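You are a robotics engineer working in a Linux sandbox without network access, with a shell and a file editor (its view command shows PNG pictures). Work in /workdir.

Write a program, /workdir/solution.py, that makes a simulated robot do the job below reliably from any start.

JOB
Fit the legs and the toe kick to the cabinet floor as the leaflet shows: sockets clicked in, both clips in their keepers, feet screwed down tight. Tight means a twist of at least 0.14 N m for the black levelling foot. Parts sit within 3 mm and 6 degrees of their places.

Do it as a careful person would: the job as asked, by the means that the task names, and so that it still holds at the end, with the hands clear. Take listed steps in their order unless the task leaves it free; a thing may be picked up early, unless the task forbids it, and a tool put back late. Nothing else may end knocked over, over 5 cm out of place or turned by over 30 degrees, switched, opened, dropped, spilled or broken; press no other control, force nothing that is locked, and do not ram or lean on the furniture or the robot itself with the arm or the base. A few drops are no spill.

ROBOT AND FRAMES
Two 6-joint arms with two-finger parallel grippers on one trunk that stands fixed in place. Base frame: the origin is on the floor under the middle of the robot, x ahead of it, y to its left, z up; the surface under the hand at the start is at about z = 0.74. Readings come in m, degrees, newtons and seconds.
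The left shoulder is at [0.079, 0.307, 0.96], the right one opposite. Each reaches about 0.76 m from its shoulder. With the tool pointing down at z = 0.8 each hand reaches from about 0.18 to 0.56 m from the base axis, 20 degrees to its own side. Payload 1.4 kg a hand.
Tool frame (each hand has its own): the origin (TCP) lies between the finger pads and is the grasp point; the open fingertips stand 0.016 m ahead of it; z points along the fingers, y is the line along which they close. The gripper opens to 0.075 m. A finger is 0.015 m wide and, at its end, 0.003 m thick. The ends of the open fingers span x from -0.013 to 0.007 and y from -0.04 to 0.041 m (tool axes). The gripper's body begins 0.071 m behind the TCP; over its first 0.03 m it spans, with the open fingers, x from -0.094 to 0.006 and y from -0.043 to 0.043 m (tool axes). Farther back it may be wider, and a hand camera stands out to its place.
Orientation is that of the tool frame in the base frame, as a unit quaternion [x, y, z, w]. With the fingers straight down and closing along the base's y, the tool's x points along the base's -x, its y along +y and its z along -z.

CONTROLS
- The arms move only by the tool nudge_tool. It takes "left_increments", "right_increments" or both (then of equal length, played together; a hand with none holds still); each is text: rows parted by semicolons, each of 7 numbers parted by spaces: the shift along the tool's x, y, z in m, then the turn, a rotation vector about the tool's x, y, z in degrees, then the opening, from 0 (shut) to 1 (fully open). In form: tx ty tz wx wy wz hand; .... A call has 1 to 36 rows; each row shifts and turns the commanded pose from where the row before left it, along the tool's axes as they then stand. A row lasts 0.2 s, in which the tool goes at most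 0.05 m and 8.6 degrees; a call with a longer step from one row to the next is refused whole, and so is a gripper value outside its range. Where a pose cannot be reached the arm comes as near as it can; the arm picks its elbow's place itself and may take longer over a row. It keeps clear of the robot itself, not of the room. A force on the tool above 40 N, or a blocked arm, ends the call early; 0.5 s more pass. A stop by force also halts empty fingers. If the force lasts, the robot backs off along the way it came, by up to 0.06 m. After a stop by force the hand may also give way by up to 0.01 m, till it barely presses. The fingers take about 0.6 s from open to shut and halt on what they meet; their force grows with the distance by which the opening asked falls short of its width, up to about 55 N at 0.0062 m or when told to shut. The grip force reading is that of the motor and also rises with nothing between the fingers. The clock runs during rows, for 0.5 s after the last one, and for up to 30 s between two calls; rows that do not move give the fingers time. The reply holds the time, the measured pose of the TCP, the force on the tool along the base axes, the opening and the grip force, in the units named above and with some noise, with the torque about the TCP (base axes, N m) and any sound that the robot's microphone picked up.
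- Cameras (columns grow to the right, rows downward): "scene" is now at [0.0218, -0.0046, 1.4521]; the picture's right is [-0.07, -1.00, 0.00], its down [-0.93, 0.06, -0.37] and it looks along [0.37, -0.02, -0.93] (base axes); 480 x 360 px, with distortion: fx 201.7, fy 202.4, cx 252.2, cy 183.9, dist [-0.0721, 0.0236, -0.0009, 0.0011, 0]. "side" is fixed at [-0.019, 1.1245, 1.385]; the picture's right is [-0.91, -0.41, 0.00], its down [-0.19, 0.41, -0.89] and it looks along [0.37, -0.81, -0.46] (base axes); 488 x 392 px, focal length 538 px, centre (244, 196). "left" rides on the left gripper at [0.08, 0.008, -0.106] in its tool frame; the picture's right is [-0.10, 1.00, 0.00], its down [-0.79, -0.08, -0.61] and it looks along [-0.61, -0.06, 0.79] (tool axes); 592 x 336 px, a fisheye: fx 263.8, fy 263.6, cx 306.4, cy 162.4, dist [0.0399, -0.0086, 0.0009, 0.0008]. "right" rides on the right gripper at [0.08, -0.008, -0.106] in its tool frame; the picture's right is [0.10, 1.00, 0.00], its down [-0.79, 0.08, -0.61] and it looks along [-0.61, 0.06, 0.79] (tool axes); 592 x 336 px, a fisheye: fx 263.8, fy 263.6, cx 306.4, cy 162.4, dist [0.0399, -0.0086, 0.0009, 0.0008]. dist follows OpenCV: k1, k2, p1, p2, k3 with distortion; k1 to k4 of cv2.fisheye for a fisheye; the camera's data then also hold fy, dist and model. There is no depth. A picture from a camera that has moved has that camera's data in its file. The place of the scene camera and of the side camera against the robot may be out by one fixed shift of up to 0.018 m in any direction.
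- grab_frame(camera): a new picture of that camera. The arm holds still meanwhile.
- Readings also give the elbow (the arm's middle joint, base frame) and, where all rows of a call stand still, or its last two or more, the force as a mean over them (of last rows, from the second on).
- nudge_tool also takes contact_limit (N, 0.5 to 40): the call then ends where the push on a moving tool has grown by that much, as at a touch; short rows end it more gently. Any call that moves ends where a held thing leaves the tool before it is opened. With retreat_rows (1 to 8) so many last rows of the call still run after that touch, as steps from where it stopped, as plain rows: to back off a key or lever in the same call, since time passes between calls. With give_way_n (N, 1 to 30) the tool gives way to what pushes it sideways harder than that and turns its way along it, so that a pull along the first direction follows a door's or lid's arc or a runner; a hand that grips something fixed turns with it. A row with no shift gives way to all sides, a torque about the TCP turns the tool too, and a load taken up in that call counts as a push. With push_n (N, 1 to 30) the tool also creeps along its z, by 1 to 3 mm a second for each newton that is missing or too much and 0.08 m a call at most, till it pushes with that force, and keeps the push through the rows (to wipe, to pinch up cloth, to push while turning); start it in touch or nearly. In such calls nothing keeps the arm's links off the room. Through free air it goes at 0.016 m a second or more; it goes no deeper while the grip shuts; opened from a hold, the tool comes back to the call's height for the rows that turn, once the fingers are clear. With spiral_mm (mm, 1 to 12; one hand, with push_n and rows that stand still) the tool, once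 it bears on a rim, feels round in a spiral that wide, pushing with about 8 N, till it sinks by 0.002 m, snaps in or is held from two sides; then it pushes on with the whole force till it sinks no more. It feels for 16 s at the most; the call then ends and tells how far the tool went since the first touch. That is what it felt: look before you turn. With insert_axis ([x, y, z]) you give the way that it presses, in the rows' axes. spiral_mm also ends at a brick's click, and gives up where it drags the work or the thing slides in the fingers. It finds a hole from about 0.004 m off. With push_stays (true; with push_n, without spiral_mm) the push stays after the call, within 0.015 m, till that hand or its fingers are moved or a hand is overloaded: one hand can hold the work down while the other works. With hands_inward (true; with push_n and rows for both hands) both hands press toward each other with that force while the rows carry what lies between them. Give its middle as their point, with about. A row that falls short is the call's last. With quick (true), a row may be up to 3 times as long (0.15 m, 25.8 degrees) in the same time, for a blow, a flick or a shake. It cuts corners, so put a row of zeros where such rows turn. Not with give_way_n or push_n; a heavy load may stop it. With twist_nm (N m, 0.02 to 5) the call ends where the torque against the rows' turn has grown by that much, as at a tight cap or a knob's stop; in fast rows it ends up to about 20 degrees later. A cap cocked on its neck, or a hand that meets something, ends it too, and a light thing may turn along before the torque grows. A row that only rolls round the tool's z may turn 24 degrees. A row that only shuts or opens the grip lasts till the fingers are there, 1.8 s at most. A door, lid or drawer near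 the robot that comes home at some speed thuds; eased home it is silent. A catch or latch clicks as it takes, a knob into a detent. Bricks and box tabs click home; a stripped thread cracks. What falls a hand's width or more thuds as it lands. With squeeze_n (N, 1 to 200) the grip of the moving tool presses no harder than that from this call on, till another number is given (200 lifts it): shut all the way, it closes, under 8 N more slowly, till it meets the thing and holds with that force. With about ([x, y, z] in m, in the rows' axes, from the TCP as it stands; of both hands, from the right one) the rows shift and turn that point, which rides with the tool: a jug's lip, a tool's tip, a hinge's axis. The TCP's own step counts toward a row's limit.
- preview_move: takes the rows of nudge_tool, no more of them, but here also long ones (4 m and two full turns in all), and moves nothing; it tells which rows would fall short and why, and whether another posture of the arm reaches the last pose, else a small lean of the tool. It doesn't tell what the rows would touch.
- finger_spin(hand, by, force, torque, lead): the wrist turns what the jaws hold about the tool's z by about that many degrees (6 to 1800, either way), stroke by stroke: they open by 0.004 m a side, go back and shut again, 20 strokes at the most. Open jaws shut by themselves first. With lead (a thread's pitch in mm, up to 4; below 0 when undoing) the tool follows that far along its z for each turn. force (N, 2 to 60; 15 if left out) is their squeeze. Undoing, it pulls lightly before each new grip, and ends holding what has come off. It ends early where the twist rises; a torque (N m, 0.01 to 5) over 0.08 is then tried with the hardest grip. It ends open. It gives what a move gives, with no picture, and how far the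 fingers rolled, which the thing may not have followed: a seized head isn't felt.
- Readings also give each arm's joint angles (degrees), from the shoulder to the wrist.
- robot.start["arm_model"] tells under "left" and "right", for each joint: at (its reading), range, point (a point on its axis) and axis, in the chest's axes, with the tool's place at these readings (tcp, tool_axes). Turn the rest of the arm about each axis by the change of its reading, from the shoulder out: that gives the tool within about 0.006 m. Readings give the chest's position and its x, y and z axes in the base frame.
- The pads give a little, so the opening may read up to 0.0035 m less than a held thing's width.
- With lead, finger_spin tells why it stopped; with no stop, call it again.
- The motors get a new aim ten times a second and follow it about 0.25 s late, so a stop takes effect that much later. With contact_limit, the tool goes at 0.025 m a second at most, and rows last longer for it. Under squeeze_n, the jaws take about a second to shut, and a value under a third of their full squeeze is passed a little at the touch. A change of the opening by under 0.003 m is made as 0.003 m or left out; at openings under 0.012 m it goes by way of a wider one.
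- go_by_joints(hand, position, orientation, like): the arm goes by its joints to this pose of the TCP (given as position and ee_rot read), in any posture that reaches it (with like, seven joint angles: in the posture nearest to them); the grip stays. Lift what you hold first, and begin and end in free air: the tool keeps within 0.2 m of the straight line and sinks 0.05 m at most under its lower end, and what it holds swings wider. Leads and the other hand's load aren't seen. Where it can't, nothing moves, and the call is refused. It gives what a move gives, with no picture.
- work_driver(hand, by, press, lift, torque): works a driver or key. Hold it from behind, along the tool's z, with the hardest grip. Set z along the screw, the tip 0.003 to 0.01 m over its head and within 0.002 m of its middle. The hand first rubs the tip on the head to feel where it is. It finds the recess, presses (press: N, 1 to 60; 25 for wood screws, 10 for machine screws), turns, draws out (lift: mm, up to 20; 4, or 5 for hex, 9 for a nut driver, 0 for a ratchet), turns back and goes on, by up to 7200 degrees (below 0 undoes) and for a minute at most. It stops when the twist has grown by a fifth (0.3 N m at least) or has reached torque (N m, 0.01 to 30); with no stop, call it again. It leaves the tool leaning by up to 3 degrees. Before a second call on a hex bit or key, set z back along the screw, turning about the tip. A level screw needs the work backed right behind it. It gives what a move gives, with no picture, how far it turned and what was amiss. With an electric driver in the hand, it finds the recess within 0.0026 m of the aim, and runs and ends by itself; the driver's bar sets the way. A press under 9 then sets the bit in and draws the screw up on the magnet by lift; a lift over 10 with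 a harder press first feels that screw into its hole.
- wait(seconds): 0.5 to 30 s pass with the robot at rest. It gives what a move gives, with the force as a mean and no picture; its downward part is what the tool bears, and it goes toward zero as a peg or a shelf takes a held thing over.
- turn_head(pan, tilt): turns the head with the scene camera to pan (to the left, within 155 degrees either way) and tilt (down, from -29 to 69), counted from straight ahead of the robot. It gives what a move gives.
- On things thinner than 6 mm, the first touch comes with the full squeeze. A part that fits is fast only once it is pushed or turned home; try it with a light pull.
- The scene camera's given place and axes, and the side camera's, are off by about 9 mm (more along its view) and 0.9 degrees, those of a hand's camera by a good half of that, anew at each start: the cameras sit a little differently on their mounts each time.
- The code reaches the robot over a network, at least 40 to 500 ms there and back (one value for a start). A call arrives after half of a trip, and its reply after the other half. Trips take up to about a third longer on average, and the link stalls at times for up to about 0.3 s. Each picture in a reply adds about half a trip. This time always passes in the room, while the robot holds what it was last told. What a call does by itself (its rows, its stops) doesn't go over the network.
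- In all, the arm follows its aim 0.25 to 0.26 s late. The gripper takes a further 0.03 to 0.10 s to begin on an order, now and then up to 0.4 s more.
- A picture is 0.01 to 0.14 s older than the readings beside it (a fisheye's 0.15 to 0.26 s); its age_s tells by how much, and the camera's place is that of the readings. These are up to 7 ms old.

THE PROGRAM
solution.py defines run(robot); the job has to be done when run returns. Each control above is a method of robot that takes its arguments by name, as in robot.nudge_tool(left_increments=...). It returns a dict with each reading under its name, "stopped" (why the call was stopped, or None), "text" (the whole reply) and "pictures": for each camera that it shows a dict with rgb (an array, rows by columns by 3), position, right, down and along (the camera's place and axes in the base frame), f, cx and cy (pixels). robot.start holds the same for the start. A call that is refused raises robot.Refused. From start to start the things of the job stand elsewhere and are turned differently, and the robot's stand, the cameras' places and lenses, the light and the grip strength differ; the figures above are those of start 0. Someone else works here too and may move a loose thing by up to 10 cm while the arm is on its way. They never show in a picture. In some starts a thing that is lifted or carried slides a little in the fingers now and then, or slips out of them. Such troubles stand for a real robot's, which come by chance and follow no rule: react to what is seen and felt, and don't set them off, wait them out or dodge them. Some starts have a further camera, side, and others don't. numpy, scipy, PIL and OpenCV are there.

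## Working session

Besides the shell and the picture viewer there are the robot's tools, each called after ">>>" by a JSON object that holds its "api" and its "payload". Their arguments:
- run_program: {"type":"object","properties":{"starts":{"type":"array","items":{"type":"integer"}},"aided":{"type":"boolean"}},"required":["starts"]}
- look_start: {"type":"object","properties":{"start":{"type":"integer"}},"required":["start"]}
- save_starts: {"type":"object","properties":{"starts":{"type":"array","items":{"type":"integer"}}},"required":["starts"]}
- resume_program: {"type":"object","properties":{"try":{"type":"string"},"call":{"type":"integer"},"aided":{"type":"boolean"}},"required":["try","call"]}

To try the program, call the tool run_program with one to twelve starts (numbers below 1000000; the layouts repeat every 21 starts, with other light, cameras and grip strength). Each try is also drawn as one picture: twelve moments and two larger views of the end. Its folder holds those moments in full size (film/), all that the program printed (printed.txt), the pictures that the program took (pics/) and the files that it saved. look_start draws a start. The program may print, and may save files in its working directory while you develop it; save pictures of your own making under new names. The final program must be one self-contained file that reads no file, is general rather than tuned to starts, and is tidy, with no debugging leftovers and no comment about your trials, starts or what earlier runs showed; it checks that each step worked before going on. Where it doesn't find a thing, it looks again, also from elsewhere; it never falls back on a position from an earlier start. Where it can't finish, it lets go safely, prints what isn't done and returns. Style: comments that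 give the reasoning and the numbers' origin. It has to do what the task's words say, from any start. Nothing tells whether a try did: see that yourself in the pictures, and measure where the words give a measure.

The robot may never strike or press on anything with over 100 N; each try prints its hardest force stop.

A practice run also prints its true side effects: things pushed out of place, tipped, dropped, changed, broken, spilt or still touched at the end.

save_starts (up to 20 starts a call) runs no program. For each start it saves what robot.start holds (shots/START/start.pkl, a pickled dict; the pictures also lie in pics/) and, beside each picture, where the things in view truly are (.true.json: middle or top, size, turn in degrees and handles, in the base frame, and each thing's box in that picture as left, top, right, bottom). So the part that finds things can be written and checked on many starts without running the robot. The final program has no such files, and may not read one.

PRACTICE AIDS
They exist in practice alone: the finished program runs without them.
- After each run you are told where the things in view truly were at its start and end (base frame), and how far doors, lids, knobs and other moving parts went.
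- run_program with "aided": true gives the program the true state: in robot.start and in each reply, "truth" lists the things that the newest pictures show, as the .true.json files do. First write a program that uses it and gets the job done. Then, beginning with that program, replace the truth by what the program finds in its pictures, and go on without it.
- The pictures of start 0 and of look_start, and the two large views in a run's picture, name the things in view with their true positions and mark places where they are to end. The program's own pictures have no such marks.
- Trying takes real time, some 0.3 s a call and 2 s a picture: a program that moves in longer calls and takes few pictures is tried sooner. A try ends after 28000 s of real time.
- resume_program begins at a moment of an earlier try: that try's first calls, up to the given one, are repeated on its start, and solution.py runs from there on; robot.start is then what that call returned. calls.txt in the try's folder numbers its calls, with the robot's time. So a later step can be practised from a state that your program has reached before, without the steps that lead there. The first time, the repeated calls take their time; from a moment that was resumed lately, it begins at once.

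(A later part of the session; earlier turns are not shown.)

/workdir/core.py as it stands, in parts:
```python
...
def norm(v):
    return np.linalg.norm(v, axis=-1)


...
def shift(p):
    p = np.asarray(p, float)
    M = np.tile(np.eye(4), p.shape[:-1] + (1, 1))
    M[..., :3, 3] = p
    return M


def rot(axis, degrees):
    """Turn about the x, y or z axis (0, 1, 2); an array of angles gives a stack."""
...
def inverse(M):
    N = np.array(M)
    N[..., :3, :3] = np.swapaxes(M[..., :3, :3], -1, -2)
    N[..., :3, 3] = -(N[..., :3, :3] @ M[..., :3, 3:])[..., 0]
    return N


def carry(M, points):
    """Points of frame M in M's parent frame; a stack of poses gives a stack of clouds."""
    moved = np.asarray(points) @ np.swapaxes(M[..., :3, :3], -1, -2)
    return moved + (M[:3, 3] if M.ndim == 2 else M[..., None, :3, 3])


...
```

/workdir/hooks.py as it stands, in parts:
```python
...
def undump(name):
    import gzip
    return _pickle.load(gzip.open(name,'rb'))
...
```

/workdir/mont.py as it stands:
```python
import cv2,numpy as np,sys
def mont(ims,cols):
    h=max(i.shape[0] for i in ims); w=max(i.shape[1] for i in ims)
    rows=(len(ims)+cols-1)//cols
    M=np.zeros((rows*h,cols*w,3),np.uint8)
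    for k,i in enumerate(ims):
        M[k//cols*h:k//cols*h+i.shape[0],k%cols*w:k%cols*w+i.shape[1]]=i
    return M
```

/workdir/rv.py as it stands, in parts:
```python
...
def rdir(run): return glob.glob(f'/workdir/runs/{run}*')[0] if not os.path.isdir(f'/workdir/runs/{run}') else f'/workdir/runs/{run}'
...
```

View /workdir/start0/pics/000_side.png

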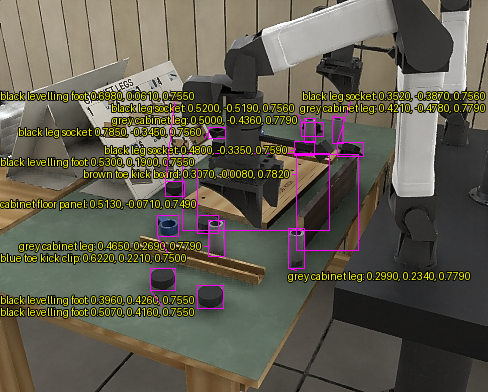

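```bash
cd /workdir && ls tmp pics | head -80; cat rv.py tp.py; cat runs/029_start8/log.txt | grep '>>' | cut -c1-220 | tail -32
```

```text
pics:

tmp:
a.png
b.png
b1.pkl
b3.pkl
c.png
c1.pkl
cal.pkl
col.pkl
d.png
h_0.png
h_12.png
h_14.png
h_2.png
h_5.png
m0.png
m1.png
parts.pkl
# replay helper: scene + view of picture n of a run
import sys,os,glob
os.environ['OMP_NUM_THREADS']='1'
from mont import mont
_src=open('/workdir/core.py').read(); _h=open('/workdir/hooks.py').read()
_h=_h.replace("_LOG=open('log.txt','w',buffering=1)","import sys; _LOG=sys.stdout").replace("_ST=int(_os.getcwd().split('start')[-1].split('_')[0])","_ST=0")
_h=_h.replace("@wrap(Scene,'picture')\n","")
exec(compile(_src,'core.py','exec')); exec(compile(_h,'hooks.py','exec'))
class Fake:
    start={f'{n}_{k}':v for n in SIDES for k,v in(('position',[0,0,0]),('ee_rot',[0,0,0,1]),('joint angles',[0]*7),('gripper_width',0),('force',[0]*3))}
    def grab_frame(s,camera): return {'pictures':{camera:s.pic}}
def rdir(run): return glob.glob(f'/workdir/runs/{run}*')[0] if not os.path.isdir(f'/workdir/runs/{run}') else f'/workdir/runs/{run}'
def replay(run,n,cls=None):
    d=undump(rdir(run)+'/v%03d.gz'%n); f=Fake(); f.pic=d['pic']; S=(cls or globals().get("Job",Planner))(f); restore(S,d['state'])
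    if os.path.exists(rdir(run)+'/survey.gz'):
        s=undump(rdir(run)+'/survey.gz'); S.mat,S.fixed=s['mat'],s['fixed']
    S.calibration.moved=lambda *a:None
    Dev.truth=d['truth']; Dev.scene=S
    return S,S.picture(d['name'])
def label(im,t): cv2.putText(im,str(t),(4,16),0,0.55,(0,255,255),2); return im
if __name__=='__main__':
    run=sys.argv[1]; ims=[]; s=float(os.environ.get('S',1.3)); raw=os.environ.get('RAW')
    for n in sys.argv[2:]:
        S,v=replay(run,int(n))
        if not raw and v.name in SIDES:
            log=lambda *a:None
            S.see_panel(v)
            for t in S.things:
                if t.holder is S.arms[v.name]: S.see(v,t,spread(2,3))
        im=draw(v,[] if raw=='2' else S.bodies(v),s)
        if os.environ.get('CROP'):
            x,y,w,h=[int(float(a)*s) for a in os.environ['CROP'].split(',')]; im=np.ascontiguousarray(im[y:y+h,x:x+w])
        ims.append(label(im,n))
    cv2.imwrite('/workdir/tmp/a.png',mont(ims,int(os.environ.get('C',2))))
from rv import *
import time
def hp(M,arm):
    q=arm.joints_at(M); return 'lean%.0f room%.0f roll%.0f'%(180-tilt(M),joint_room(q),q[5])
for run in sys.argv[1:]:
    S=Planner(Fake()); restore(S,undump(rdir(run)+'/survey.gz')); print('=====',run,S.panel[:2,3]*1000,yaw(S.panel))
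    for a in S.arms.values(): a.joints=joints_for(a.side,a.home); a.read_pose=a.home
    for kind in (SOCKETS,LEGS,BOARDS,CLIPS,FEET):
        for seat in sorted(S.seats(kind),key=lambda X:-(S.panel@X)[0,3]):
            out=[];t0=time.time()
            for _ in range(4):
                try: m=S.plan(kind,S.panel@seat)
                except Trouble as e:
                    out.append('FAIL '+str(e))
                    if S.loose(kind): t=S.loose(kind)[0]; out.append(str(t.middle*1000)); t.put(S.panel@seat); t.hand_to(S.calibration)
                    break
                out.append('%s c%.1f w%d %s -> %s%s'%(m.arm.name[0],m.cost,kind.costs[m.index[1]],hp(m.pick,m.arm),hp(m.place,m.arm),'' if m.final else ' at %s'%np.round(m.target[:2,3]*100).astype(int)))
                m.thing.put(m.target)
                if m.final: m.thing.hand_to(S.calibration); break
            if len(out)>1 or m.cost>8 or os.environ.get('V'): print(kind.name,np.round((S.panel@seat)[:2,3]*100).astype(int),' | '.join(out),'%.1fs'%(time.time()-t0))
 268 >>   work 504  F [ 1.  -2.3 -0.2] T [0.01, 0.01, 0.04] w64.4
 271 >>   work 505  F [ 2.3 -0.5  0.2] T [0.05, 0.03, -0.05] w64.4
 273 >> view 14 q0.76 [ 1.6  0.6 -0.5] [-0.4  1.7 -0. ] TRUE [ 0.9 -1.4  0.1] y6 t0
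 283 >>   work 510  F [ 1.9 -1.7 -0.4] T [-0.03, -0.06, 0.16] w47.6
 283 >> stroke 10 -114 h-8.3 [-0.2  0.5  8.9] [ 0.2  0.2 -4.4] F [ 1.9 -1.7 -0.4] T [-0.03, -0.06, 0.16] 0.0476 5.8
 284 >>   work 511  F [ 1.6 -1.3  0.5] T [0.01, 0.01, 0.01] w64.4
 287 >>   work 512  F [ 1.7 -0.1 -1.3] T [0.03, 0.04, -0.04] w64.4
 289 >> view 15 q0.30 [ 0.1 -0.3 -8.3] [-0.   0.1 -0. ] TRUE [ 0.9 -0.4  0.1] y2 t0
 301 >>   work 516  F [ 0.1 -1.6  0.9] T [-0.02, -0.01, 0.17] w47.3
 301 >> stroke 11 -115 h-9.9 [-1.7 -0.3 10.1] [-0.1 -0.4 -4.6] F [ 0.1 -1.6  0.9] T [-0.02, -0.01, 0.17] 0.0473 6.2
 302 >>   work 517  F [-0.5 -0.2 -1.6] T [0.0, 0.0, 0.01] w64.4
 305 >>   work 518  F [ 2.9 -0.3 -0.4] T [0.03, 0.0, -0.01] w64.4
 306 >> view 16 q0.23 [  0.1  -0.3 -10. ] [-0.   0.1 -0. ] TRUE [ 0.9 -1.4  0.1] y4 t0
 310 >>   work 522  F [ 2.  -0.5  1. ] T [0.02, 0.01, -0.04] w46.7
 311 >>   work 523  F [ 0.1 -0.2 -0.4] T [0.01, 0.01, 0.05] w46.7
 313 >>   work 524  F [-3.2  0.3  0.3] T [-0.02, 0.02, 0.24] w46.7
 314 >>   work 525  F [-2.8  0.6 -0.1] T [0.02, 0.01, 0.43] w46.7
 315 >>   work 526  F [-2.1  0.5 -0.1] T [0.03, 0.0, 0.65] w46.7
 316 >>   work 527  F [-3.3 -0.3 -0.5] T [0.0, -0.03, 0.9] w46.7
 317 >>   work 528  F [-4.1  0.5 -0.6] T [0.05, -0.03, 1.17] w46.7
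 319 >>   work 529  F [-3.9 -0.7  0.3] T [0.06, -0.07, 1.36] w46.7
 320 >>   work 530  F [-2.4 -1.3 -0.3] T [0.04, 0.03, 1.11] w46.4
 322 >>   work 531  F [-4.6 -0.6 -0.1] T [0.03, -0.04, 1.21] w46.4
 324 >>   work 532  F [-4.7 -0.2  0.9] T [0.01, -0.05, 1.34] w46.1
 325 >>   work 533  F [-4.  -0.2  0.2] T [-0.05, 0.02, 1.44] w46.1
 327 >>   work 534  F [-5.3 -0.6  0.6] T [0.03, -0.05, 1.61] w46.1
 329 >>   work 535  F [-2.1  0.5 -0.4] T [-0.01, -0.01, 1.71] w46.1
 332 >>   work 536  F [-3.   0.  -1.5] T [-0.04, 0.03, 1.68] w46.1
 333 >>   work 537  F [-2.2  0.8 -1.5] T [-0.01, 0.06, 1.82] w46.1
 335 >>   work 538  F [-3.6  0.6 -0.9] T [-0.02, 0.03, 1.82] w46.4
 336 >>   work 539  F [-2.9  0.4  0.4] T [0.01, 0.02, 2.03] w46.4
 336 >> 0:-0.4:-0.04 2:0.4:0.05 4:1.5:0.24 6:2.5:0.43 8:3.3:0.65 10:3.8:0.90 12:4.5:1.17 14:4.8:1.36 16:8.2:1.11 18:9.9:1.21 20:11.2:1.34 22:12.5:1.44 24:13.8:1.61 26:15.2:1.71 28:17.1:1.68 30:18.1:1.82 32:19.6:1.82 34:2
```

```bash
cd /workdir && grep -E 'stroke|view|range|call [0-9]+ n' runs/029_start8/log.txt | sed 's/  */ /g' | cut -c1-220 | head -60; sed -n 1,12p runs/029_start8/calls.txt; cat shots/8/pics/000_scene.true.json | head -c 1500
```

```text
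 118 >> range -112.0 120.0
 124 >> stroke 0 -112 h7.9 [ 0.6 0.5 -8.2] [-0.4 -0.1 -0. ] F [1. 0.1 4.9] T [-0.04, -0.02, 0.02] 0.0464 18.4
 129 >> view 5 q0.78 [2. 0.7 9.1] [-0.5 1.6 -6.8] TRUE [-0.1 -0.4 9.1] y-2 t0
 141 >> stroke 1 -110 h6.3 [-1. -0.8 -6.3] [-0.2 0.3 0.1] F [ 1.7 -0.6 1.6] T [0.01, 0.03, 0.06] 0.047 7.0
 147 >> view 6 q0.77 [2.1 0.9 7.4] [-0.3 1.4 -0. ] TRUE [ 0.9 -0.4 7.1] y-6 t0
 157 >> stroke 2 -114 h4.7 [-0.4 -1.9 -4.6] [ 0. 0.2 -3.7] F [0.8 0.1 4.2] T [0.03, 0.07, 0.08] 0.047 10.7
 163 >> view 7 q0.76 [1.9 0.9 6. ] [-0.4 1.4 -0. ] TRUE [ 0.9 -0.4 6.1] y4 t0
 173 >> stroke 3 -114 h3.1 [-1. -3.1 -5.5] [ 0.2 0.2 -3.1] F [ 1.3 -0.6 2.8] T [0.01, 0.04, 0.06] 0.0473 10.8
 179 >> view 8 q0.79 [2.2 0.8 4.3] [-0.1 1.1 -0. ] TRUE [-0.1 -0.4 4.1] y-2 t0
 187 >> stroke 4 -115 h1.5 [-0.5 -1.8 -1.3] [ 0.1 0.1 -3.7] F [0.7 0.1 2.6] T [0.04, 0.0, 0.02] 0.0467 9.1
 192 >> view 9 q0.76 [2.6 0.7 2.9] [ 0. 1.3 -0. ] TRUE [ 0.9 -0.4 3.1] y-8 t0
 202 >> stroke 5 -115 h-0.2 [-1.4 -1.8 -0.3] [ 0.3 -0. -4. ] F [ 2.5 -0.5 1.3] T [0.07, 0.05, 0.04] 0.047 11.1
 207 >> view 10 q0.76 [2.2 0.8 1.5] [-0.6 0.7 -0. ] TRUE [ 0.9 -0.4 1.1] y2 t0
 218 >> stroke 6 -114 h-1.8 [-0.9 -0.8 1.2] [-0.5 0.1 -5.2] F [ 1.6 -1.7 -0.4] T [-0.03, -0.03, 0.29] 0.0473 7.5
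 223 >> view 11 q0.78 [1.7 0.3 0.1] [-0.6 1. -0. ] TRUE [-0.1 -1.4 0.1] y4 t0
 232 call 489 nudge_tool {'twist_nm': 0.12, 'squeeze_n': 8} stopped in row 29 (left hand): the held thing left the tool; the commanded pose is now the measured one
 232 >> stroke 7 -114 h-3.4 [10.5 -8.2 -2.5] [ 0.9 4.2 -31.4] F [0.5 1.1 2.4] T [-0.09, -0.04, -0.03] 0.0238 2.0
 239 >> view 12 q0.78 [ 1.9 0.5 -0.2] [-0.6 1.4 -0. ] TRUE [ 0.9 -1.4 0.1] y4 t0
 249 >> stroke 8 -114 h-5.1 [2.7 0.4 2.3] [ 0. 0.9 -2.7] F [ 2.1 -0.6 0.1] T [0.02, -0.01, 0.18] 0.0473 6.7
 254 >> view 13 q0.76 [ 2.5 0.6 -0.1] [-0.2 1.2 -0. ] TRUE [-0.1 -0.4 0.1] y4 t0
 266 >> stroke 9 -116 h-6.7 [-1.5 -0.7 6.1] [-0.6 -0.2 -6.3] F [ 0.1 -0.4 -0.3] T [0.0, 0.06, 0.29] 0.0476 8.3
 273 >> view 14 q0.76 [ 1.6 0.6 -0.5] [-0.4 1.7 -0. ] TRUE [ 0.9 -1.4 0.1] y6 t0
 283 >> stroke 10 -114 h-8.3 [-0.2 0.5 8.9] [ 0.2 0.2 -4.4] F [ 1.9 -1.7 -0.4] T [-0.03, -0.06, 0.16] 0.0476 5.8
 289 >> view 15 q0.30 [ 0.1 -0.3 -8.3] [-0. 0.1 -0. ] TRUE [ 0.9 -0.4 0.1] y2 t0
 301 >> stroke 11 -115 h-9.9 [-1.7 -0.3 10.1] [-0.1 -0.4 -4.6] F [ 0.1 -1.6 0.9] T [-0.02, -0.01, 0.17] 0.0473 6.2
 306 >> view 16 q0.23 [ 0.1 -0.3 -10. ] [-0. 0.1 -0. ] TRUE [ 0.9 -1.4 0.1] y4 t0
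1 2.8 s nudge_tool
2 6.8 s nudge_tool
3 8.1 s turn_head
4 8.3 s grab_frame
5 14.8 s nudge_tool
6 15.0 s grab_frame
7 18.9 s nudge_tool
8 19.1 s grab_frame
9 25.3 s nudge_tool
10 25.6 s grab_frame
11 32.3 s nudge_tool
12 37.9 s nudge_tool
{"time_s": 0.0, "things": [{"name": "cabinet floor panel", "centre": [0.403, 0.046, 0.749], "size": [0.38, 0.24, 0.018], "yaw": -87.0, "tilt": 0, "foot_top_z": [0.74, 0.758], "box": [187, 129, 291, 195]}, {"name": "grey cabinet leg", "centre": [0.653, 0.304, 0.779], "size": [0.032, 0.032, 0.078], "yaw": 82.0, "tilt": 0, "foot_top_z": [0.74, 0.818], "box": [166, 99, 180, 116]}, {"name": "grey cabinet leg", "centre": [0.483, 0.287, 0.779], "size": [0.032, 0.032, 0.078], "yaw": 0.0, "tilt": 0, "foot_top_z": [0.74, 0.818], "box": [167, 133, 181, 149]}, {"name": "grey cabinet leg", "centre": [0.315, -0.308, 0.779], "size": [0.032, 0.032, 0.078], "yaw": -42.0, "tilt": 0, "foot_top_z": [0.74, 0.818], "box": [327, 163, 342, 179]}, {"name": "grey cabinet leg", "centre": [0.583, -0.434, 0.779], "size": [0.032, 0.032, 0.078], "yaw": -74.0, "tilt": 0, "foot_top_z": [0.74, 0.818], "box": [345, 102, 357, 120]}, {"name": "blue toe kick clip", "centre": [0.476, 0.552, 0.75], "size": [0.042, 0.064, 0.02], "yaw": -121.0, "tilt": 0, "foot_top_z": [0.74, 0.76], "box": [106, 144, 122, 160]}, {"name": "blue toe kick clip", "centre": [0.653, -0.281, 0.75], "size": [0.042, 0.064, 0.02], "yaw": -158.0, "tilt": 0, "foot_top_z": [0.74, 0.76]}, {"name": "brown toe kick board", "centre": [0.207, 0.035, 0.782], "size": [0.38, 0.028, 0.085], "yaw": 92.0, "tilt": 0, "foot_top_z": [0.74, 0.825], "box": [181, 193, 299, 216]}, {"name": "black leg socket", "centre": [0.344, -0.399, 0.756], "size": [0.07, 0.044,
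```

```bash
cd /workdir && ls runs runs/019_start8 | head -70; for r in 019_start8 028_start8; do f=$(ls runs/$r/*.py 2>/dev/null | head -1); echo $f; [ -n "$f" ] && sed -n '/^@guarded/,$p' $f; done; grep -h heard runs/0*/log.txt | sed 's/.*heard/heard/' | cut -c1-80 | sort | uniq -c; grep -h "stopped" runs/0*/log.txt | sed 's/.*stopped/stopped/; s/[0-9]\+/N/g' | cut -c1-150 | sort | uniq -c
```

```text
runs:
003_start0
004_start0
005_start0
006_start3
007_start0
007_start14
007_start3
008_start14
008_start2
009_start3
009_start5
009_start8
010_start2
010_start3
011_start0
011_start12
011_start14
011_start2
011_start5
012_start3
012_start8
013_start8
014_start8
015_start8
016_start8
017_start8
018_start8
019_start3
019_start8
020_start8
021_start8
022_start8
023_start8
024_start8
025_start8
026_start8
027_start8
028_start8
029_start8

runs/019_start8:
calls.txt
cp_103.gz
cp_123.gz
cp_169.gz
cp_200.gz
cp_225.gz
cp_253.gz
cp_278.gz
cp_28.gz
cp_54.gz
film
film.png
log.txt
pics
printed.txt
solution.py
survey.gz
v001.gz
v002.gz
v003.gz
v004.gz
v005.gz
v006.gz
v007.gz
v008.gz
v009.gz
v010.gz
v011.gz
runs/019_start8/solution.py
@guarded
def run(robot):
    S=Job(robot); S.begin(); dump(state(S),'survey.gz'); checkpoint(S)
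    for kind in (SOCKETS,LEGS):
        for seat in sorted(S.seats(kind),key=lambda X:-(S.panel@X)[0,3]):
            if not any(t.kind is kind and t.holder is S.calibration and norm((t.X-seat)[:3,3])<0.01 for t in S.things): fit(S,kind,seat)
runs/028_start8/solution.py
@guarded
def run(robot):
    S=resumed(robot,'027_start8',344); A=S.arms['left']; t=A.load
    for i,seat in enumerate(S.seats(CLIPS)):
        if i: m=S.bring(CLIPS,seat); A,t=m.arm,m.thing
        S.seat_clip(t,seat); S.let_go(t,0.042,S.calibration)
        p=carry(S.panel@seat,mm(0,-35,10))
        for h in (90,-90):
            A.view_point(p,0.09,h); v=S.picture(A.name); S.see_panel(v); S.see(v,t,spread(2,2),0.3); log('>> view',Dev.pics,'q%.2f'%Dev.last.quality,rel(t,seat))
    checkpoint(S)
    seat=S.seats(FEET)[2]
    m=S.bring(FEET,seat); A,t=m.arm,m.thing; log('>> width',A.width); checkpoint(S)
    goal=S.line_up(t,seat,0.022,0.002); goal=S.line_up(t,seat,0.018,0.0006); S.lower(t,0.02); S.watch(t); checkpoint(S)
    for k in range(5):
        spin(A,t,by=360,force=15,torque=0.1,lead=2); v=S.picture(A.name); S.see_panel(v); S.see(v,t,spread(2,2),0.3); log('>> view',Dev.pics,'q%.2f'%Dev.last.quality,rel(t,seat))
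      9 heard: snap
      1 stopped in row N (left hand): the held thing left the tool; the commanded pose is now the measured one
      1 stopped in row N (right hand): the force on the tool passed its limit at N N (the readings are from after the stop); the commanded pose is now the mea
      1 stopped on its way: out of reach
      1 stopped'] or 'out of reach'}")
      2 stopped: the twist at the wrist rose to the torque asked for
```

```bash
cd /workdir && sed -n '/^def fit(/,/^@guarded/p' runs/019_start8/solution.py; grep -E '>>|heard' runs/019_start8/log.txt | sed 's/  */ /g' | cut -c1-170 | tail -60
```

```text
def fit(S,kind,seat):
    m=S.bring(kind,seat); A,t=m.arm,m.thing
    goal=S.enter(t,seat,3.5*(kind is SOCKETS)); log('>> snap',S.push_home(t,goal,33)); S.let_go(t,m.width,S.calibration)
    v=S.picture(A.name); S.see_panel(v); S.see(v,t,spread(2,3)); log('>> let go',kind.name,rel(t,seat)); checkpoint(S)
@guarded
 233 >> watch 34 q0.66 [ 2.2 -0. 20. ] [ 0.6 -0.3 -0.7] TRUE [ 2.9 -1.5 21.5] y0 t2
 242 >> work 154 [2.4 1.5 9.1] [ 0.4 -0.5 0.5] F [-1.7 -2. 16.8] T [0.13, -0.03, -0.04] w41.2
 243 >> work 155 [ 1.6 1. 16.5] [ 0.5 -0.4 0.4] F [ 0.6 -0.4 -1.2] T [0.01, -0.01, -0.02] w41.2
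 244 >> watch 35 q0.67 [ 1.5 1. 16.3] [ 0.3 -0.2 0.4] TRUE [ 0.9 -0.4 17.5] y2 t2
 255 >> work 162 [1.5 0.1 3.4] [-0.3 -0.5 -0.7] F [0.1 1.3 1.9] T [-0.02, 0.03, 0.0] w41.2
 257 >> work 163 [ 2.3 -0.5 -1.2] [-0.2 -0.7 -0.7] F [ 1.4 -1.1 13.9] T [0.18, 0.23, 0.04] w41.2
 259 >> work 164 [ 2.7 -0.9 -2. ] [-0.3 -0.5 -1. ] F [-0.8 0.2 18.8] T [0.29, 0.24, 0.0] w41.2
 260 call 165 nudge_tool {} heard: snap
 260 >> work 165 [ 3.4 -0.7 -2.9] [-0.1 -0.8 -0.8] F [-2.1 1.7 20.1] T [0.09, 0.08, -0.02] w40.9
 261 >> work 166 [ 2.1 0.6 -1.2] [ 0.2 -0.5 -0.8] F [-1.1 0.6 -3.4] T [-0.18, -0.89, -0.17] w40.9
 261 >> snap True
 263 >> let go socket [ 0.3 0.5 -0.3] [-0.6 -0.4 0.1] TRUE [ 0.9 -0.4 0.5] y0 t0
 274 >> watch 38 q0.69 [ 1.6 -2.9 43.4] [-0.1 -1.1 -1. ] TRUE [ 1.5 -3.7 43. ] y-0 t2
 280 >> watch 39 q0.71 [-0.1 1.6 23.1] [ 0.1 -0. 0.3] TRUE [-0.3 1.4 23. ] y0 t0
 284 >> work 189 [-0.3 -0.2 5.3] [ 0.3 0.2 -0.1] F [ 3.7 1.5 -0.1] T [-0.01, 0.04, 0.07] w31.0
 287 >> work 190 [ 1.2 -0.6 -2.9] [-0.2 -0.3 -0.1] F [ 1.7 1.5 15. ] T [0.1, -0.09, -0.04] w31.0
 288 >> work 191 [ 0.9 -1.2 -3.9] [-0.4 -0.5 -0.1] F [ 1.3 0.8 20. ] T [0.07, -0.13, 0.01] w31.0
 290 >> work 192 [ 2.2 -2.2 -5.5] [-0.7 -0.7 -0.1] F [ 0.5 0.7 23.3] T [0.11, -0.18, 0.02] w31.0
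 291 >> work 193 [ 2.9 -3.5 -7.1] [-0.7 -0.7 -0.2] F [ 0.6 1.6 27.8] T [0.11, -0.1, 0.04] w31.0
 292 >> work 194 [ 4.6 -4.6 -11.2] [-1.2 -1. -0.2] F [-1.8 -0.2 27.4] T [0.14, -0.21, -0.05] w31.0
 294 >> work 195 [ 4.3 -5.4 -12.5] [-1.2 -1.3 -0.1] F [ 2.5 1.7 32.7] T [0.2, -0.15, 0.02] w31.0
 295 >> work 196 [ 5.5 -5.7 -13.7] [-1.2 -1.5 -0.2] F [-2.8 -0.4 37. ] T [0.22, -0.18, -0.01] w31.0
 297 >> work 197 [0.7 0.7 0.2] [ 0.2 -0.2 -0.1] F [4.9 2.1 2.9] T [-0.06, 0.02, 0.04] w31.0
 297 >> snap False
 299 >> let go leg [-0.2 0. -0.1] [ 0.3 0.1 -0. ] TRUE [0.6 0.4 0. ] y-0 t0
 312 >> watch 42 q0.64 [-0.6 -2.4 42.4] [-0.7 -0.3 -0.9] TRUE [-0.8 -4.2 44. ] y-0 t1
 314 >> watch 43 q0.63 [-0.5 -0.2 22.8] [ 0.1 -0.4 -0.3] TRUE [-0.7 -1.2 24. ] y0 t0
 317 >> work 216 [0.6 0.7 5. ] [ 0.2 -0. 0.3] F [-1. 0.2 1.3] T [-0.02, 0.03, -0.03] w30.7
 320 >> work 217 [ 0.1 0.3 -3.6] [-0.3 0.4 0.3] F [-3.8 0.8 18.3] T [-0.05, -0.09, -0.01] w30.7
 321 >> work 218 [-0.4 0.1 -4.1] [-0.4 0.4 0.3] F [-0.1 0. 22.1] T [-0.07, -0.06, -0.01] w30.7
 323 >> work 219 [-1.2 -0.9 -5.4] [-0.5 0.4 0.3] F [-2.1 -0.3 27.1] T [-0.13, -0.13, 0.0] w30.7
 324 >> work 220 [-1.6 -2.6 -9.2] [-1.1 0.7 0.2] F [-2.7 1.1 27.8] T [-0.11, -0.12, -0.05] w30.7
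 326 >> work 221 [ -1.6 -4.4 -11.1] [-1.3 0.9 0.4] F [-3.7 1.5 33.5] T [-0.12, -0.16, -0.04] w30.7
 328 >> work 222 [ 0.1 0.8 -1.6] [-0. 0.3 0.3] F [ 1.9 -1.9 7.2] T [-0.07, -0.03, -0.01] w30.7
 328 >> snap False
 330 >> let go leg [0.1 0.3 0.1] [0.1 0.2 0.2] TRUE [ 0.4 -0.3 0. ] y0 t0
 346 >> watch 46 q0.85 [-4.9 4.6 40.1] [ 0.1 0.4 -0.6] TRUE [-3.6 4.5 41. ] y-0 t1
 349 >> watch 47 q0.85 [ 0.9 -0. 22.2] [-0.1 -0.1 0.2] TRUE [ 1.2 0.2 22. ] y0 t0
 353 >> work 244 [-0.4 0.8 6.5] [0.2 0.2 0.3] F [ 0.2 -0.7 0.5] T [0.01, 0.05, 0.01] w31.0
 355 >> work 245 [ 0.2 2.2 -3. ] [0.6 0.2 0.1] F [ 0.5 -0.4 19.2] T [0.04, -0.08, 0.04] w31.0
 357 >> work 246 [-0.2 2. -3.4] [ 0.4 -0. 0.2] F [-1.3 -1.1 22.6] T [0.07, -0.06, 0.07] w31.0
 359 >> work 247 [ 0.3 1.7 -4.6] [ 0.4 -0.1 0.2] F [-2.2 0.2 28.9] T [0.1, -0.11, 0.03] w31.0
 360 >> work 248 [ 2. 0.4 -6.3] [ 0.1 -0.3 0.1] F [ 0.1 0.5 31.2] T [0.1, -0.05, 0.04] w31.0
 362 >> work 249 [ 3.4 -0.6 -9.3] [ 0.1 -0.7 0.3] F [ 0.9 0.7 34.2] T [0.08, 0.03, 0.06] w31.0
 364 >> work 250 [-0.1 0.3 -0.9] [0.6 0.1 0.4] F [0.4 0.6 7.1] T [0.07, -0.04, 0.01] w31.0
 364 >> snap False
 366 >> let go leg [-0. 0.2 0.2] [-0. -0.1 0.5] TRUE [1.2 0.2 0. ] y0 t0
 380 >> watch 50 q0.71 [-6.9 -1.4 37.9] [-1.3 4.1 2.5] TRUE [-7.2 -3.1 40. ] y4 t2
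 383 >> watch 51 q0.65 [-0.1 -1. 23.9] [-0.2 0.2 -0. ] TRUE [-2.2 -3.3 25. ] y0 t2
 386 >> work 267 [1. 0.5 5.8] [-0. -0.3 -0.6] F [-0.7 -0.8 0.8] T [-0.04, 0.03, 0.01] w30.4
 389 >> work 268 [-0.5 -0.1 -3.3] [-0.1 0.1 -0.7] F [-0.3 -0.4 17.5] T [0.05, 0.04, 0.01] w30.4
 391 >> work 269 [-1.1 -1.3 -4. ] [-0. 0.1 -0.7] F [-0.3 0.2 20.7] T [0.06, 0.11, 0.03] w30.4
 392 >> work 270 [-1.7 -2.9 -4.8] [-0.2 0.5 -0.7] F [-1.3 -0.5 20.7] T [-0.04, 0.05, -0.03] w30.4
 394 >> work 271 [-4.5 -5.7 -8. ] [-0.8 0.8 -0.5] F [ 1.3 -3. 23.9] T [-0.02, 0.05, -0.02] w30.4
 396 >> work 272 [-5.1 -6.3 -9.5] [-1. 1.1 -0.5] F [ 0.9 -2.4 28.7] T [-0.09, 0.03, -0.05] w30.4
 397 >> work 273 [ -6.3 -6.5 -10.1] [-1.1 1.4 -0.6] F [ 1.3 -4.4 31.7] T [-0.11, 0.0, 0.03] w30.4
 399 >> work 274 [ -6.8 -6.6 -10.2] [-1.1 1.4 -0.5] F [ 1.6 -7.1 34.3] T [-0.11, 0.01, 0.08] w30.4
 401 >> work 275 [ 2.6 0.8 -1.3] [ 0.3 -0.5 -1. ] F [-0.8 1.5 2. ] T [0.07, -0.01, -0.01] w30.4
 401 >> snap False
 403 >> let go leg [ 0.3 0.9 -0.8] [-0.3 -0.2 -1.2] TRUE [-0.1 -0.4 0. ] y0 t0
```

```bash
cd /workdir && cat > t24.py <<'E'
from rv import *
for run,ns in (('028_start8',range(1,20)),('029_start8',range(1,18))):
  for n in ns:
    try: d=undump(rdir(run)+'/v%03d.gz'%n)
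    except Exception: continue
    P=[u for u in d['truth'] if 'panel' in u['name']]
    if not P: continue
    P=P[0]
    print(run,n,P['centre'],P['yaw'],[(u['name'].split()[-1],np.round(carry(inverse(shift(P['centre'])@rot(2,P['yaw'])),u['centre'])*1000).astype(int).tolist()[:2],int((u['yaw']-P['yaw']+45)%90-45)) for u in d['truth'] if u['name'].split()[-1] in('leg','clip') and norm(np.subtract(u['centre'],P['centre']))<0.18])
E
python3 t24.py | cut -c1-260
```

```text
028_start8 1 [0.403, 0.046, 0.749] -87.0 [('leg', [-130, -44], 0), ('leg', [-129, 81], 0), ('leg', [131, 79], -1), ('leg', [131, -46], 0)]
028_start8 2 [0.403, 0.046, 0.749] -87.0 [('leg', [-130, -44], 0), ('leg', [-129, 81], 0), ('leg', [131, 79], -1), ('leg', [131, -46], 0)]
028_start8 3 [0.403, 0.046, 0.749] -87.0 [('leg', [-131, -45], 0), ('leg', [-129, 81], 0), ('leg', [131, 79], -1), ('leg', [131, -46], 0), ('clip', [-131, -56], 0)]
028_start8 4 [0.403, 0.046, 0.749] -87.0 [('leg', [-131, -45], 0), ('leg', [-129, 81], 0), ('leg', [131, 79], -1), ('leg', [131, -46], 0), ('clip', [-131, -56], 0)]
028_start8 5 [0.403, 0.046, 0.749] -87.0 [('leg', [-131, -45], 0), ('leg', [-129, 81], 0), ('leg', [131, 79], -1), ('leg', [131, -46], 0), ('clip', [-131, -56], 0)]
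028_start8 6 [0.403, 0.046, 0.749] -87.0 [('leg', [-131, -45], 0), ('leg', [-129, 81], 0), ('leg', [131, 79], -1), ('leg', [131, -46], 0), ('clip', [-131, -56], 0)]
028_start8 7 [0.403, 0.046, 0.749] -87.0 [('leg', [-131, -45], 0), ('leg', [-129, 81], 0), ('leg', [131, 79], -1), ('leg', [131, -46], 0), ('clip', [-131, -56], 0), ('clip', [59, -32], -35)]
028_start8 8 [0.403, 0.046, 0.749] -87.0 [('leg', [-131, -45], 0), ('leg', [-129, 81], 0), ('leg', [131, 79], -1), ('leg', [131, -46], 0), ('clip', [-131, -56], 0), ('clip', [51, -31], -34)]
028_start8 9 [0.403, 0.046, 0.749] -87.0 [('leg', [-131, -45], 0), ('leg', [-129, 81], 0), ('leg', [131, 79], -1), ('leg', [131, -46], 0), ('clip', [-131, -56], 0)]
028_start8 10 [0.403, 0.046, 0.749] -87.0 [('leg', [-131, -45], 0), ('leg', [-129, 81], 0), ('leg', [131, 79], -1), ('leg', [131, -46], 0), ('clip', [-131, -56], 0)]
028_start8 11 [0.403, 0.046, 0.749] -87.0 [('leg', [-131, -45], 0), ('leg', [-129, 81], 0), ('leg', [131, 79], -1), ('leg', [130, -46], 0), ('clip', [-131, -56], 0), ('clip', [131, -58], 0)]
028_start8 12 [0.403, 0.046, 0.749] -87.0 [('leg', [-131, -45], 0), ('leg', [-129, 81], 0), ('leg', [131, 79], -1), ('leg', [130, -46], 0), ('clip', [-131, -56], 0), ('clip', [129, -57], -1)]
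028_start8 13 [0.403, 0.046, 0.749] -87.0 [('leg', [-131, -45], 0), ('leg', [-129, 81], 0), ('leg', [131, 79], -1), ('leg', [130, -46], 0), ('clip', [-131, -56], 0), ('clip', [129, -57], -1)]
028_start8 14 [0.403, 0.046, 0.749] -87.0 [('leg', [-131, -45], 0), ('leg', [-129, 81], 0), ('leg', [131, 79], -1), ('leg', [130, -46], 0), ('clip', [-131, -56], 0), ('clip', [129, -57], -1)]
028_start8 15 [0.403, 0.046, 0.749] -87.0 [('leg', [-131, -45], 0), ('leg', [-129, 81], 0), ('leg', [131, 79], -1), ('leg', [130, -46], 0), ('clip', [-131, -56], 0), ('clip', [129, -57], -1)]
028_start8 16 [0.403, 0.046, 0.749] -87.0 [('leg', [-131, -45], 0), ('leg', [-129, 81], 0), ('leg', [131, 79], -1), ('leg', [130, -46], 0), ('clip', [-131, -56], 0), ('clip', [129, -57], -1)]
028_start8 17 [0.403, 0.046, 0.749] -87.0 [('leg', [-132, -46], 0), ('leg', [-129, 81], 0), ('leg', [131, 79], -1), ('leg', [130, -46], 0), ('clip', [-131, -56], -1), ('clip', [129, -57], -1)]
028_start8 18 [0.403, 0.046, 0.749] -87.0 [('leg', [-129, -44], -2), ('leg', [-129, 81], 0), ('leg', [131, 79], -1), ('leg', [130, -46], 0), ('clip', [-130, -55], -1), ('clip', [129, -57], -1)]
028_start8 19 [0.403, 0.046, 0.749] -87.0 [('leg', [-130, -45], -1), ('leg', [-129, 81], 0), ('leg', [131, 79], -1), ('leg', [130, -46], 0), ('clip', [-130, -56], -1), ('clip', [129, -57], -1)]
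029_start8 1 [0.403, 0.046, 0.749] -87.0 [('leg', [-131, -45], 0), ('leg', [-129, 81], 0), ('leg', [131, 79], -1), ('leg', [130, -46], 0), ('clip', [-131, -56], 0), ('clip', [129, -57], -1)]
029_start8 2 [0.403, 0.046, 0.749] -87.0 [('leg', [-131, -45], 0), ('leg', [-129, 81], 0), ('leg', [131, 79], -1), ('leg', [130, -46], 0), ('clip', [-131, -56], 0), ('clip', [129, -57], -1)]
029_start8 3 [0.403, 0.046, 0.749] -87.0 [('leg', [-131, -45], 0), ('leg', [-129, 81], 0), ('leg', [131, 79], -1), ('leg', [130, -46], 0), ('clip', [-131, -56], 0), ('clip', [129, -57], -1)]
029_start8 4 [0.403, 0.046, 0.749] -87.0 [('leg', [-129, -44], 0), ('leg', [-129, 81], 0), ('leg', [131, 79], -1), ('leg', [130, -46], 0), ('clip', [-130, -55], -1), ('clip', [129, -57], -1)]
029_start8 5 [0.403, 0.046, 0.749] -87.0 [('leg', [-130, -44], -2), ('leg', [-129, 81], 0), ('leg', [131, 79], -1), ('leg', [130, -46], 0), ('clip', [-130, -55], -1), ('clip', [129, -57], -1)]
029_start8 6 [0.403, 0.046, 0.749] -87.0 [('leg', [-129, -44], -1), ('leg', [-129, 81], 0), ('leg', [131, 79], -1), ('leg', [130, -46], 0), ('clip', [-130, -55], -1), ('clip', [129, -57], -1)]
029_start8 7 [0.403, 0.046, 0.749] -87.0 [('leg', [-129, -44], -2), ('leg', [-129, 81], 0), ('leg', [131, 79], -1), ('leg', [130, -46], 0), ('clip', [-130, -56], -1), ('clip', [129, -57], -1)]
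029_start8 8 [0.403, 0.046, 0.749] -87.0 [('leg', [-130, -44], 0), ('leg', [-129, 81], 0), ('leg', [131, 79], -1), ('leg', [130, -46], 0), ('clip', [-130, -56], -1), ('clip', [129, -57], -1)]
029_start8 9 [0.403, 0.046, 0.749] -87.0 [('leg', [-129, -44], -1), ('leg', [-129, 81], 0), ('leg', [131, 79], -1), ('leg', [130, -46], 0), ('clip', [-130, -56], -1), ('clip', [129, -57], -1)]
029_start8 10 [0.403, 0.046, 0.749] -87.0 [('leg', [-129, -44], -1), ('leg', [-129, 81], 0), ('leg', [131, 79], -1), ('leg', [130, -46], 0), ('clip', [-130, -56], -1), ('clip', [129, -57], -1)]
029_start8 11 [0.403, 0.046, 0.749] -87.0 [('leg', [-131, -45], -2), ('leg', [-129, 81], 0), ('leg', [131, 79], -1), ('leg', [130, -46], 0), ('clip', [-130, -56], -1), ('clip', [129, -57], -1)]
029_start8 12 [0.403, 0.046, 0.749] -87.0 [('leg', [-130, -45], 0), ('leg', [-129, 81], 0), ('leg', [131, 79], -1), ('leg', [130, -46], 0), ('clip', [-130, -55], -1), ('clip', [130, -58], -1)]
029_start8 13 [0.403, 0.046, 0.749] -87.0 [('leg', [-130, -44], -2), ('leg', [-129, 81], 0), ('leg', [131, 79], -1), ('leg', [130, -46], 0), ('clip', [-130, -55], -1), ('clip', [130, -58], -1)]
029_start8 14 [0.403, 0.046, 0.749] -87.0 [('leg', [-130, -45], 0), ('leg', [-129, 81], 0), ('leg', [131, 79], -1), ('leg', [130, -46], 0), ('clip', [-130, -55], -1), ('clip', [130, -58], -1)]
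029_start8 15 [0.403, 0.046, 0.749] -87.0 [('leg', [-129, -44], -2), ('leg', [-129, 81], 0), ('leg', [131, 79], -1), ('leg', [130, -46], 0), ('clip', [-130, -55], -2), ('clip', [130, -58], -1)]
029_start8 16 [0.403, 0.046, 0.749] -87.0 [('leg', [-130, -45], -1), ('leg', [-129, 81], 0), ('leg', [131, 79], -1), ('leg', [130, -46], 0), ('clip', [-130, -55], -1), ('clip', [130, -58], -1)]
```

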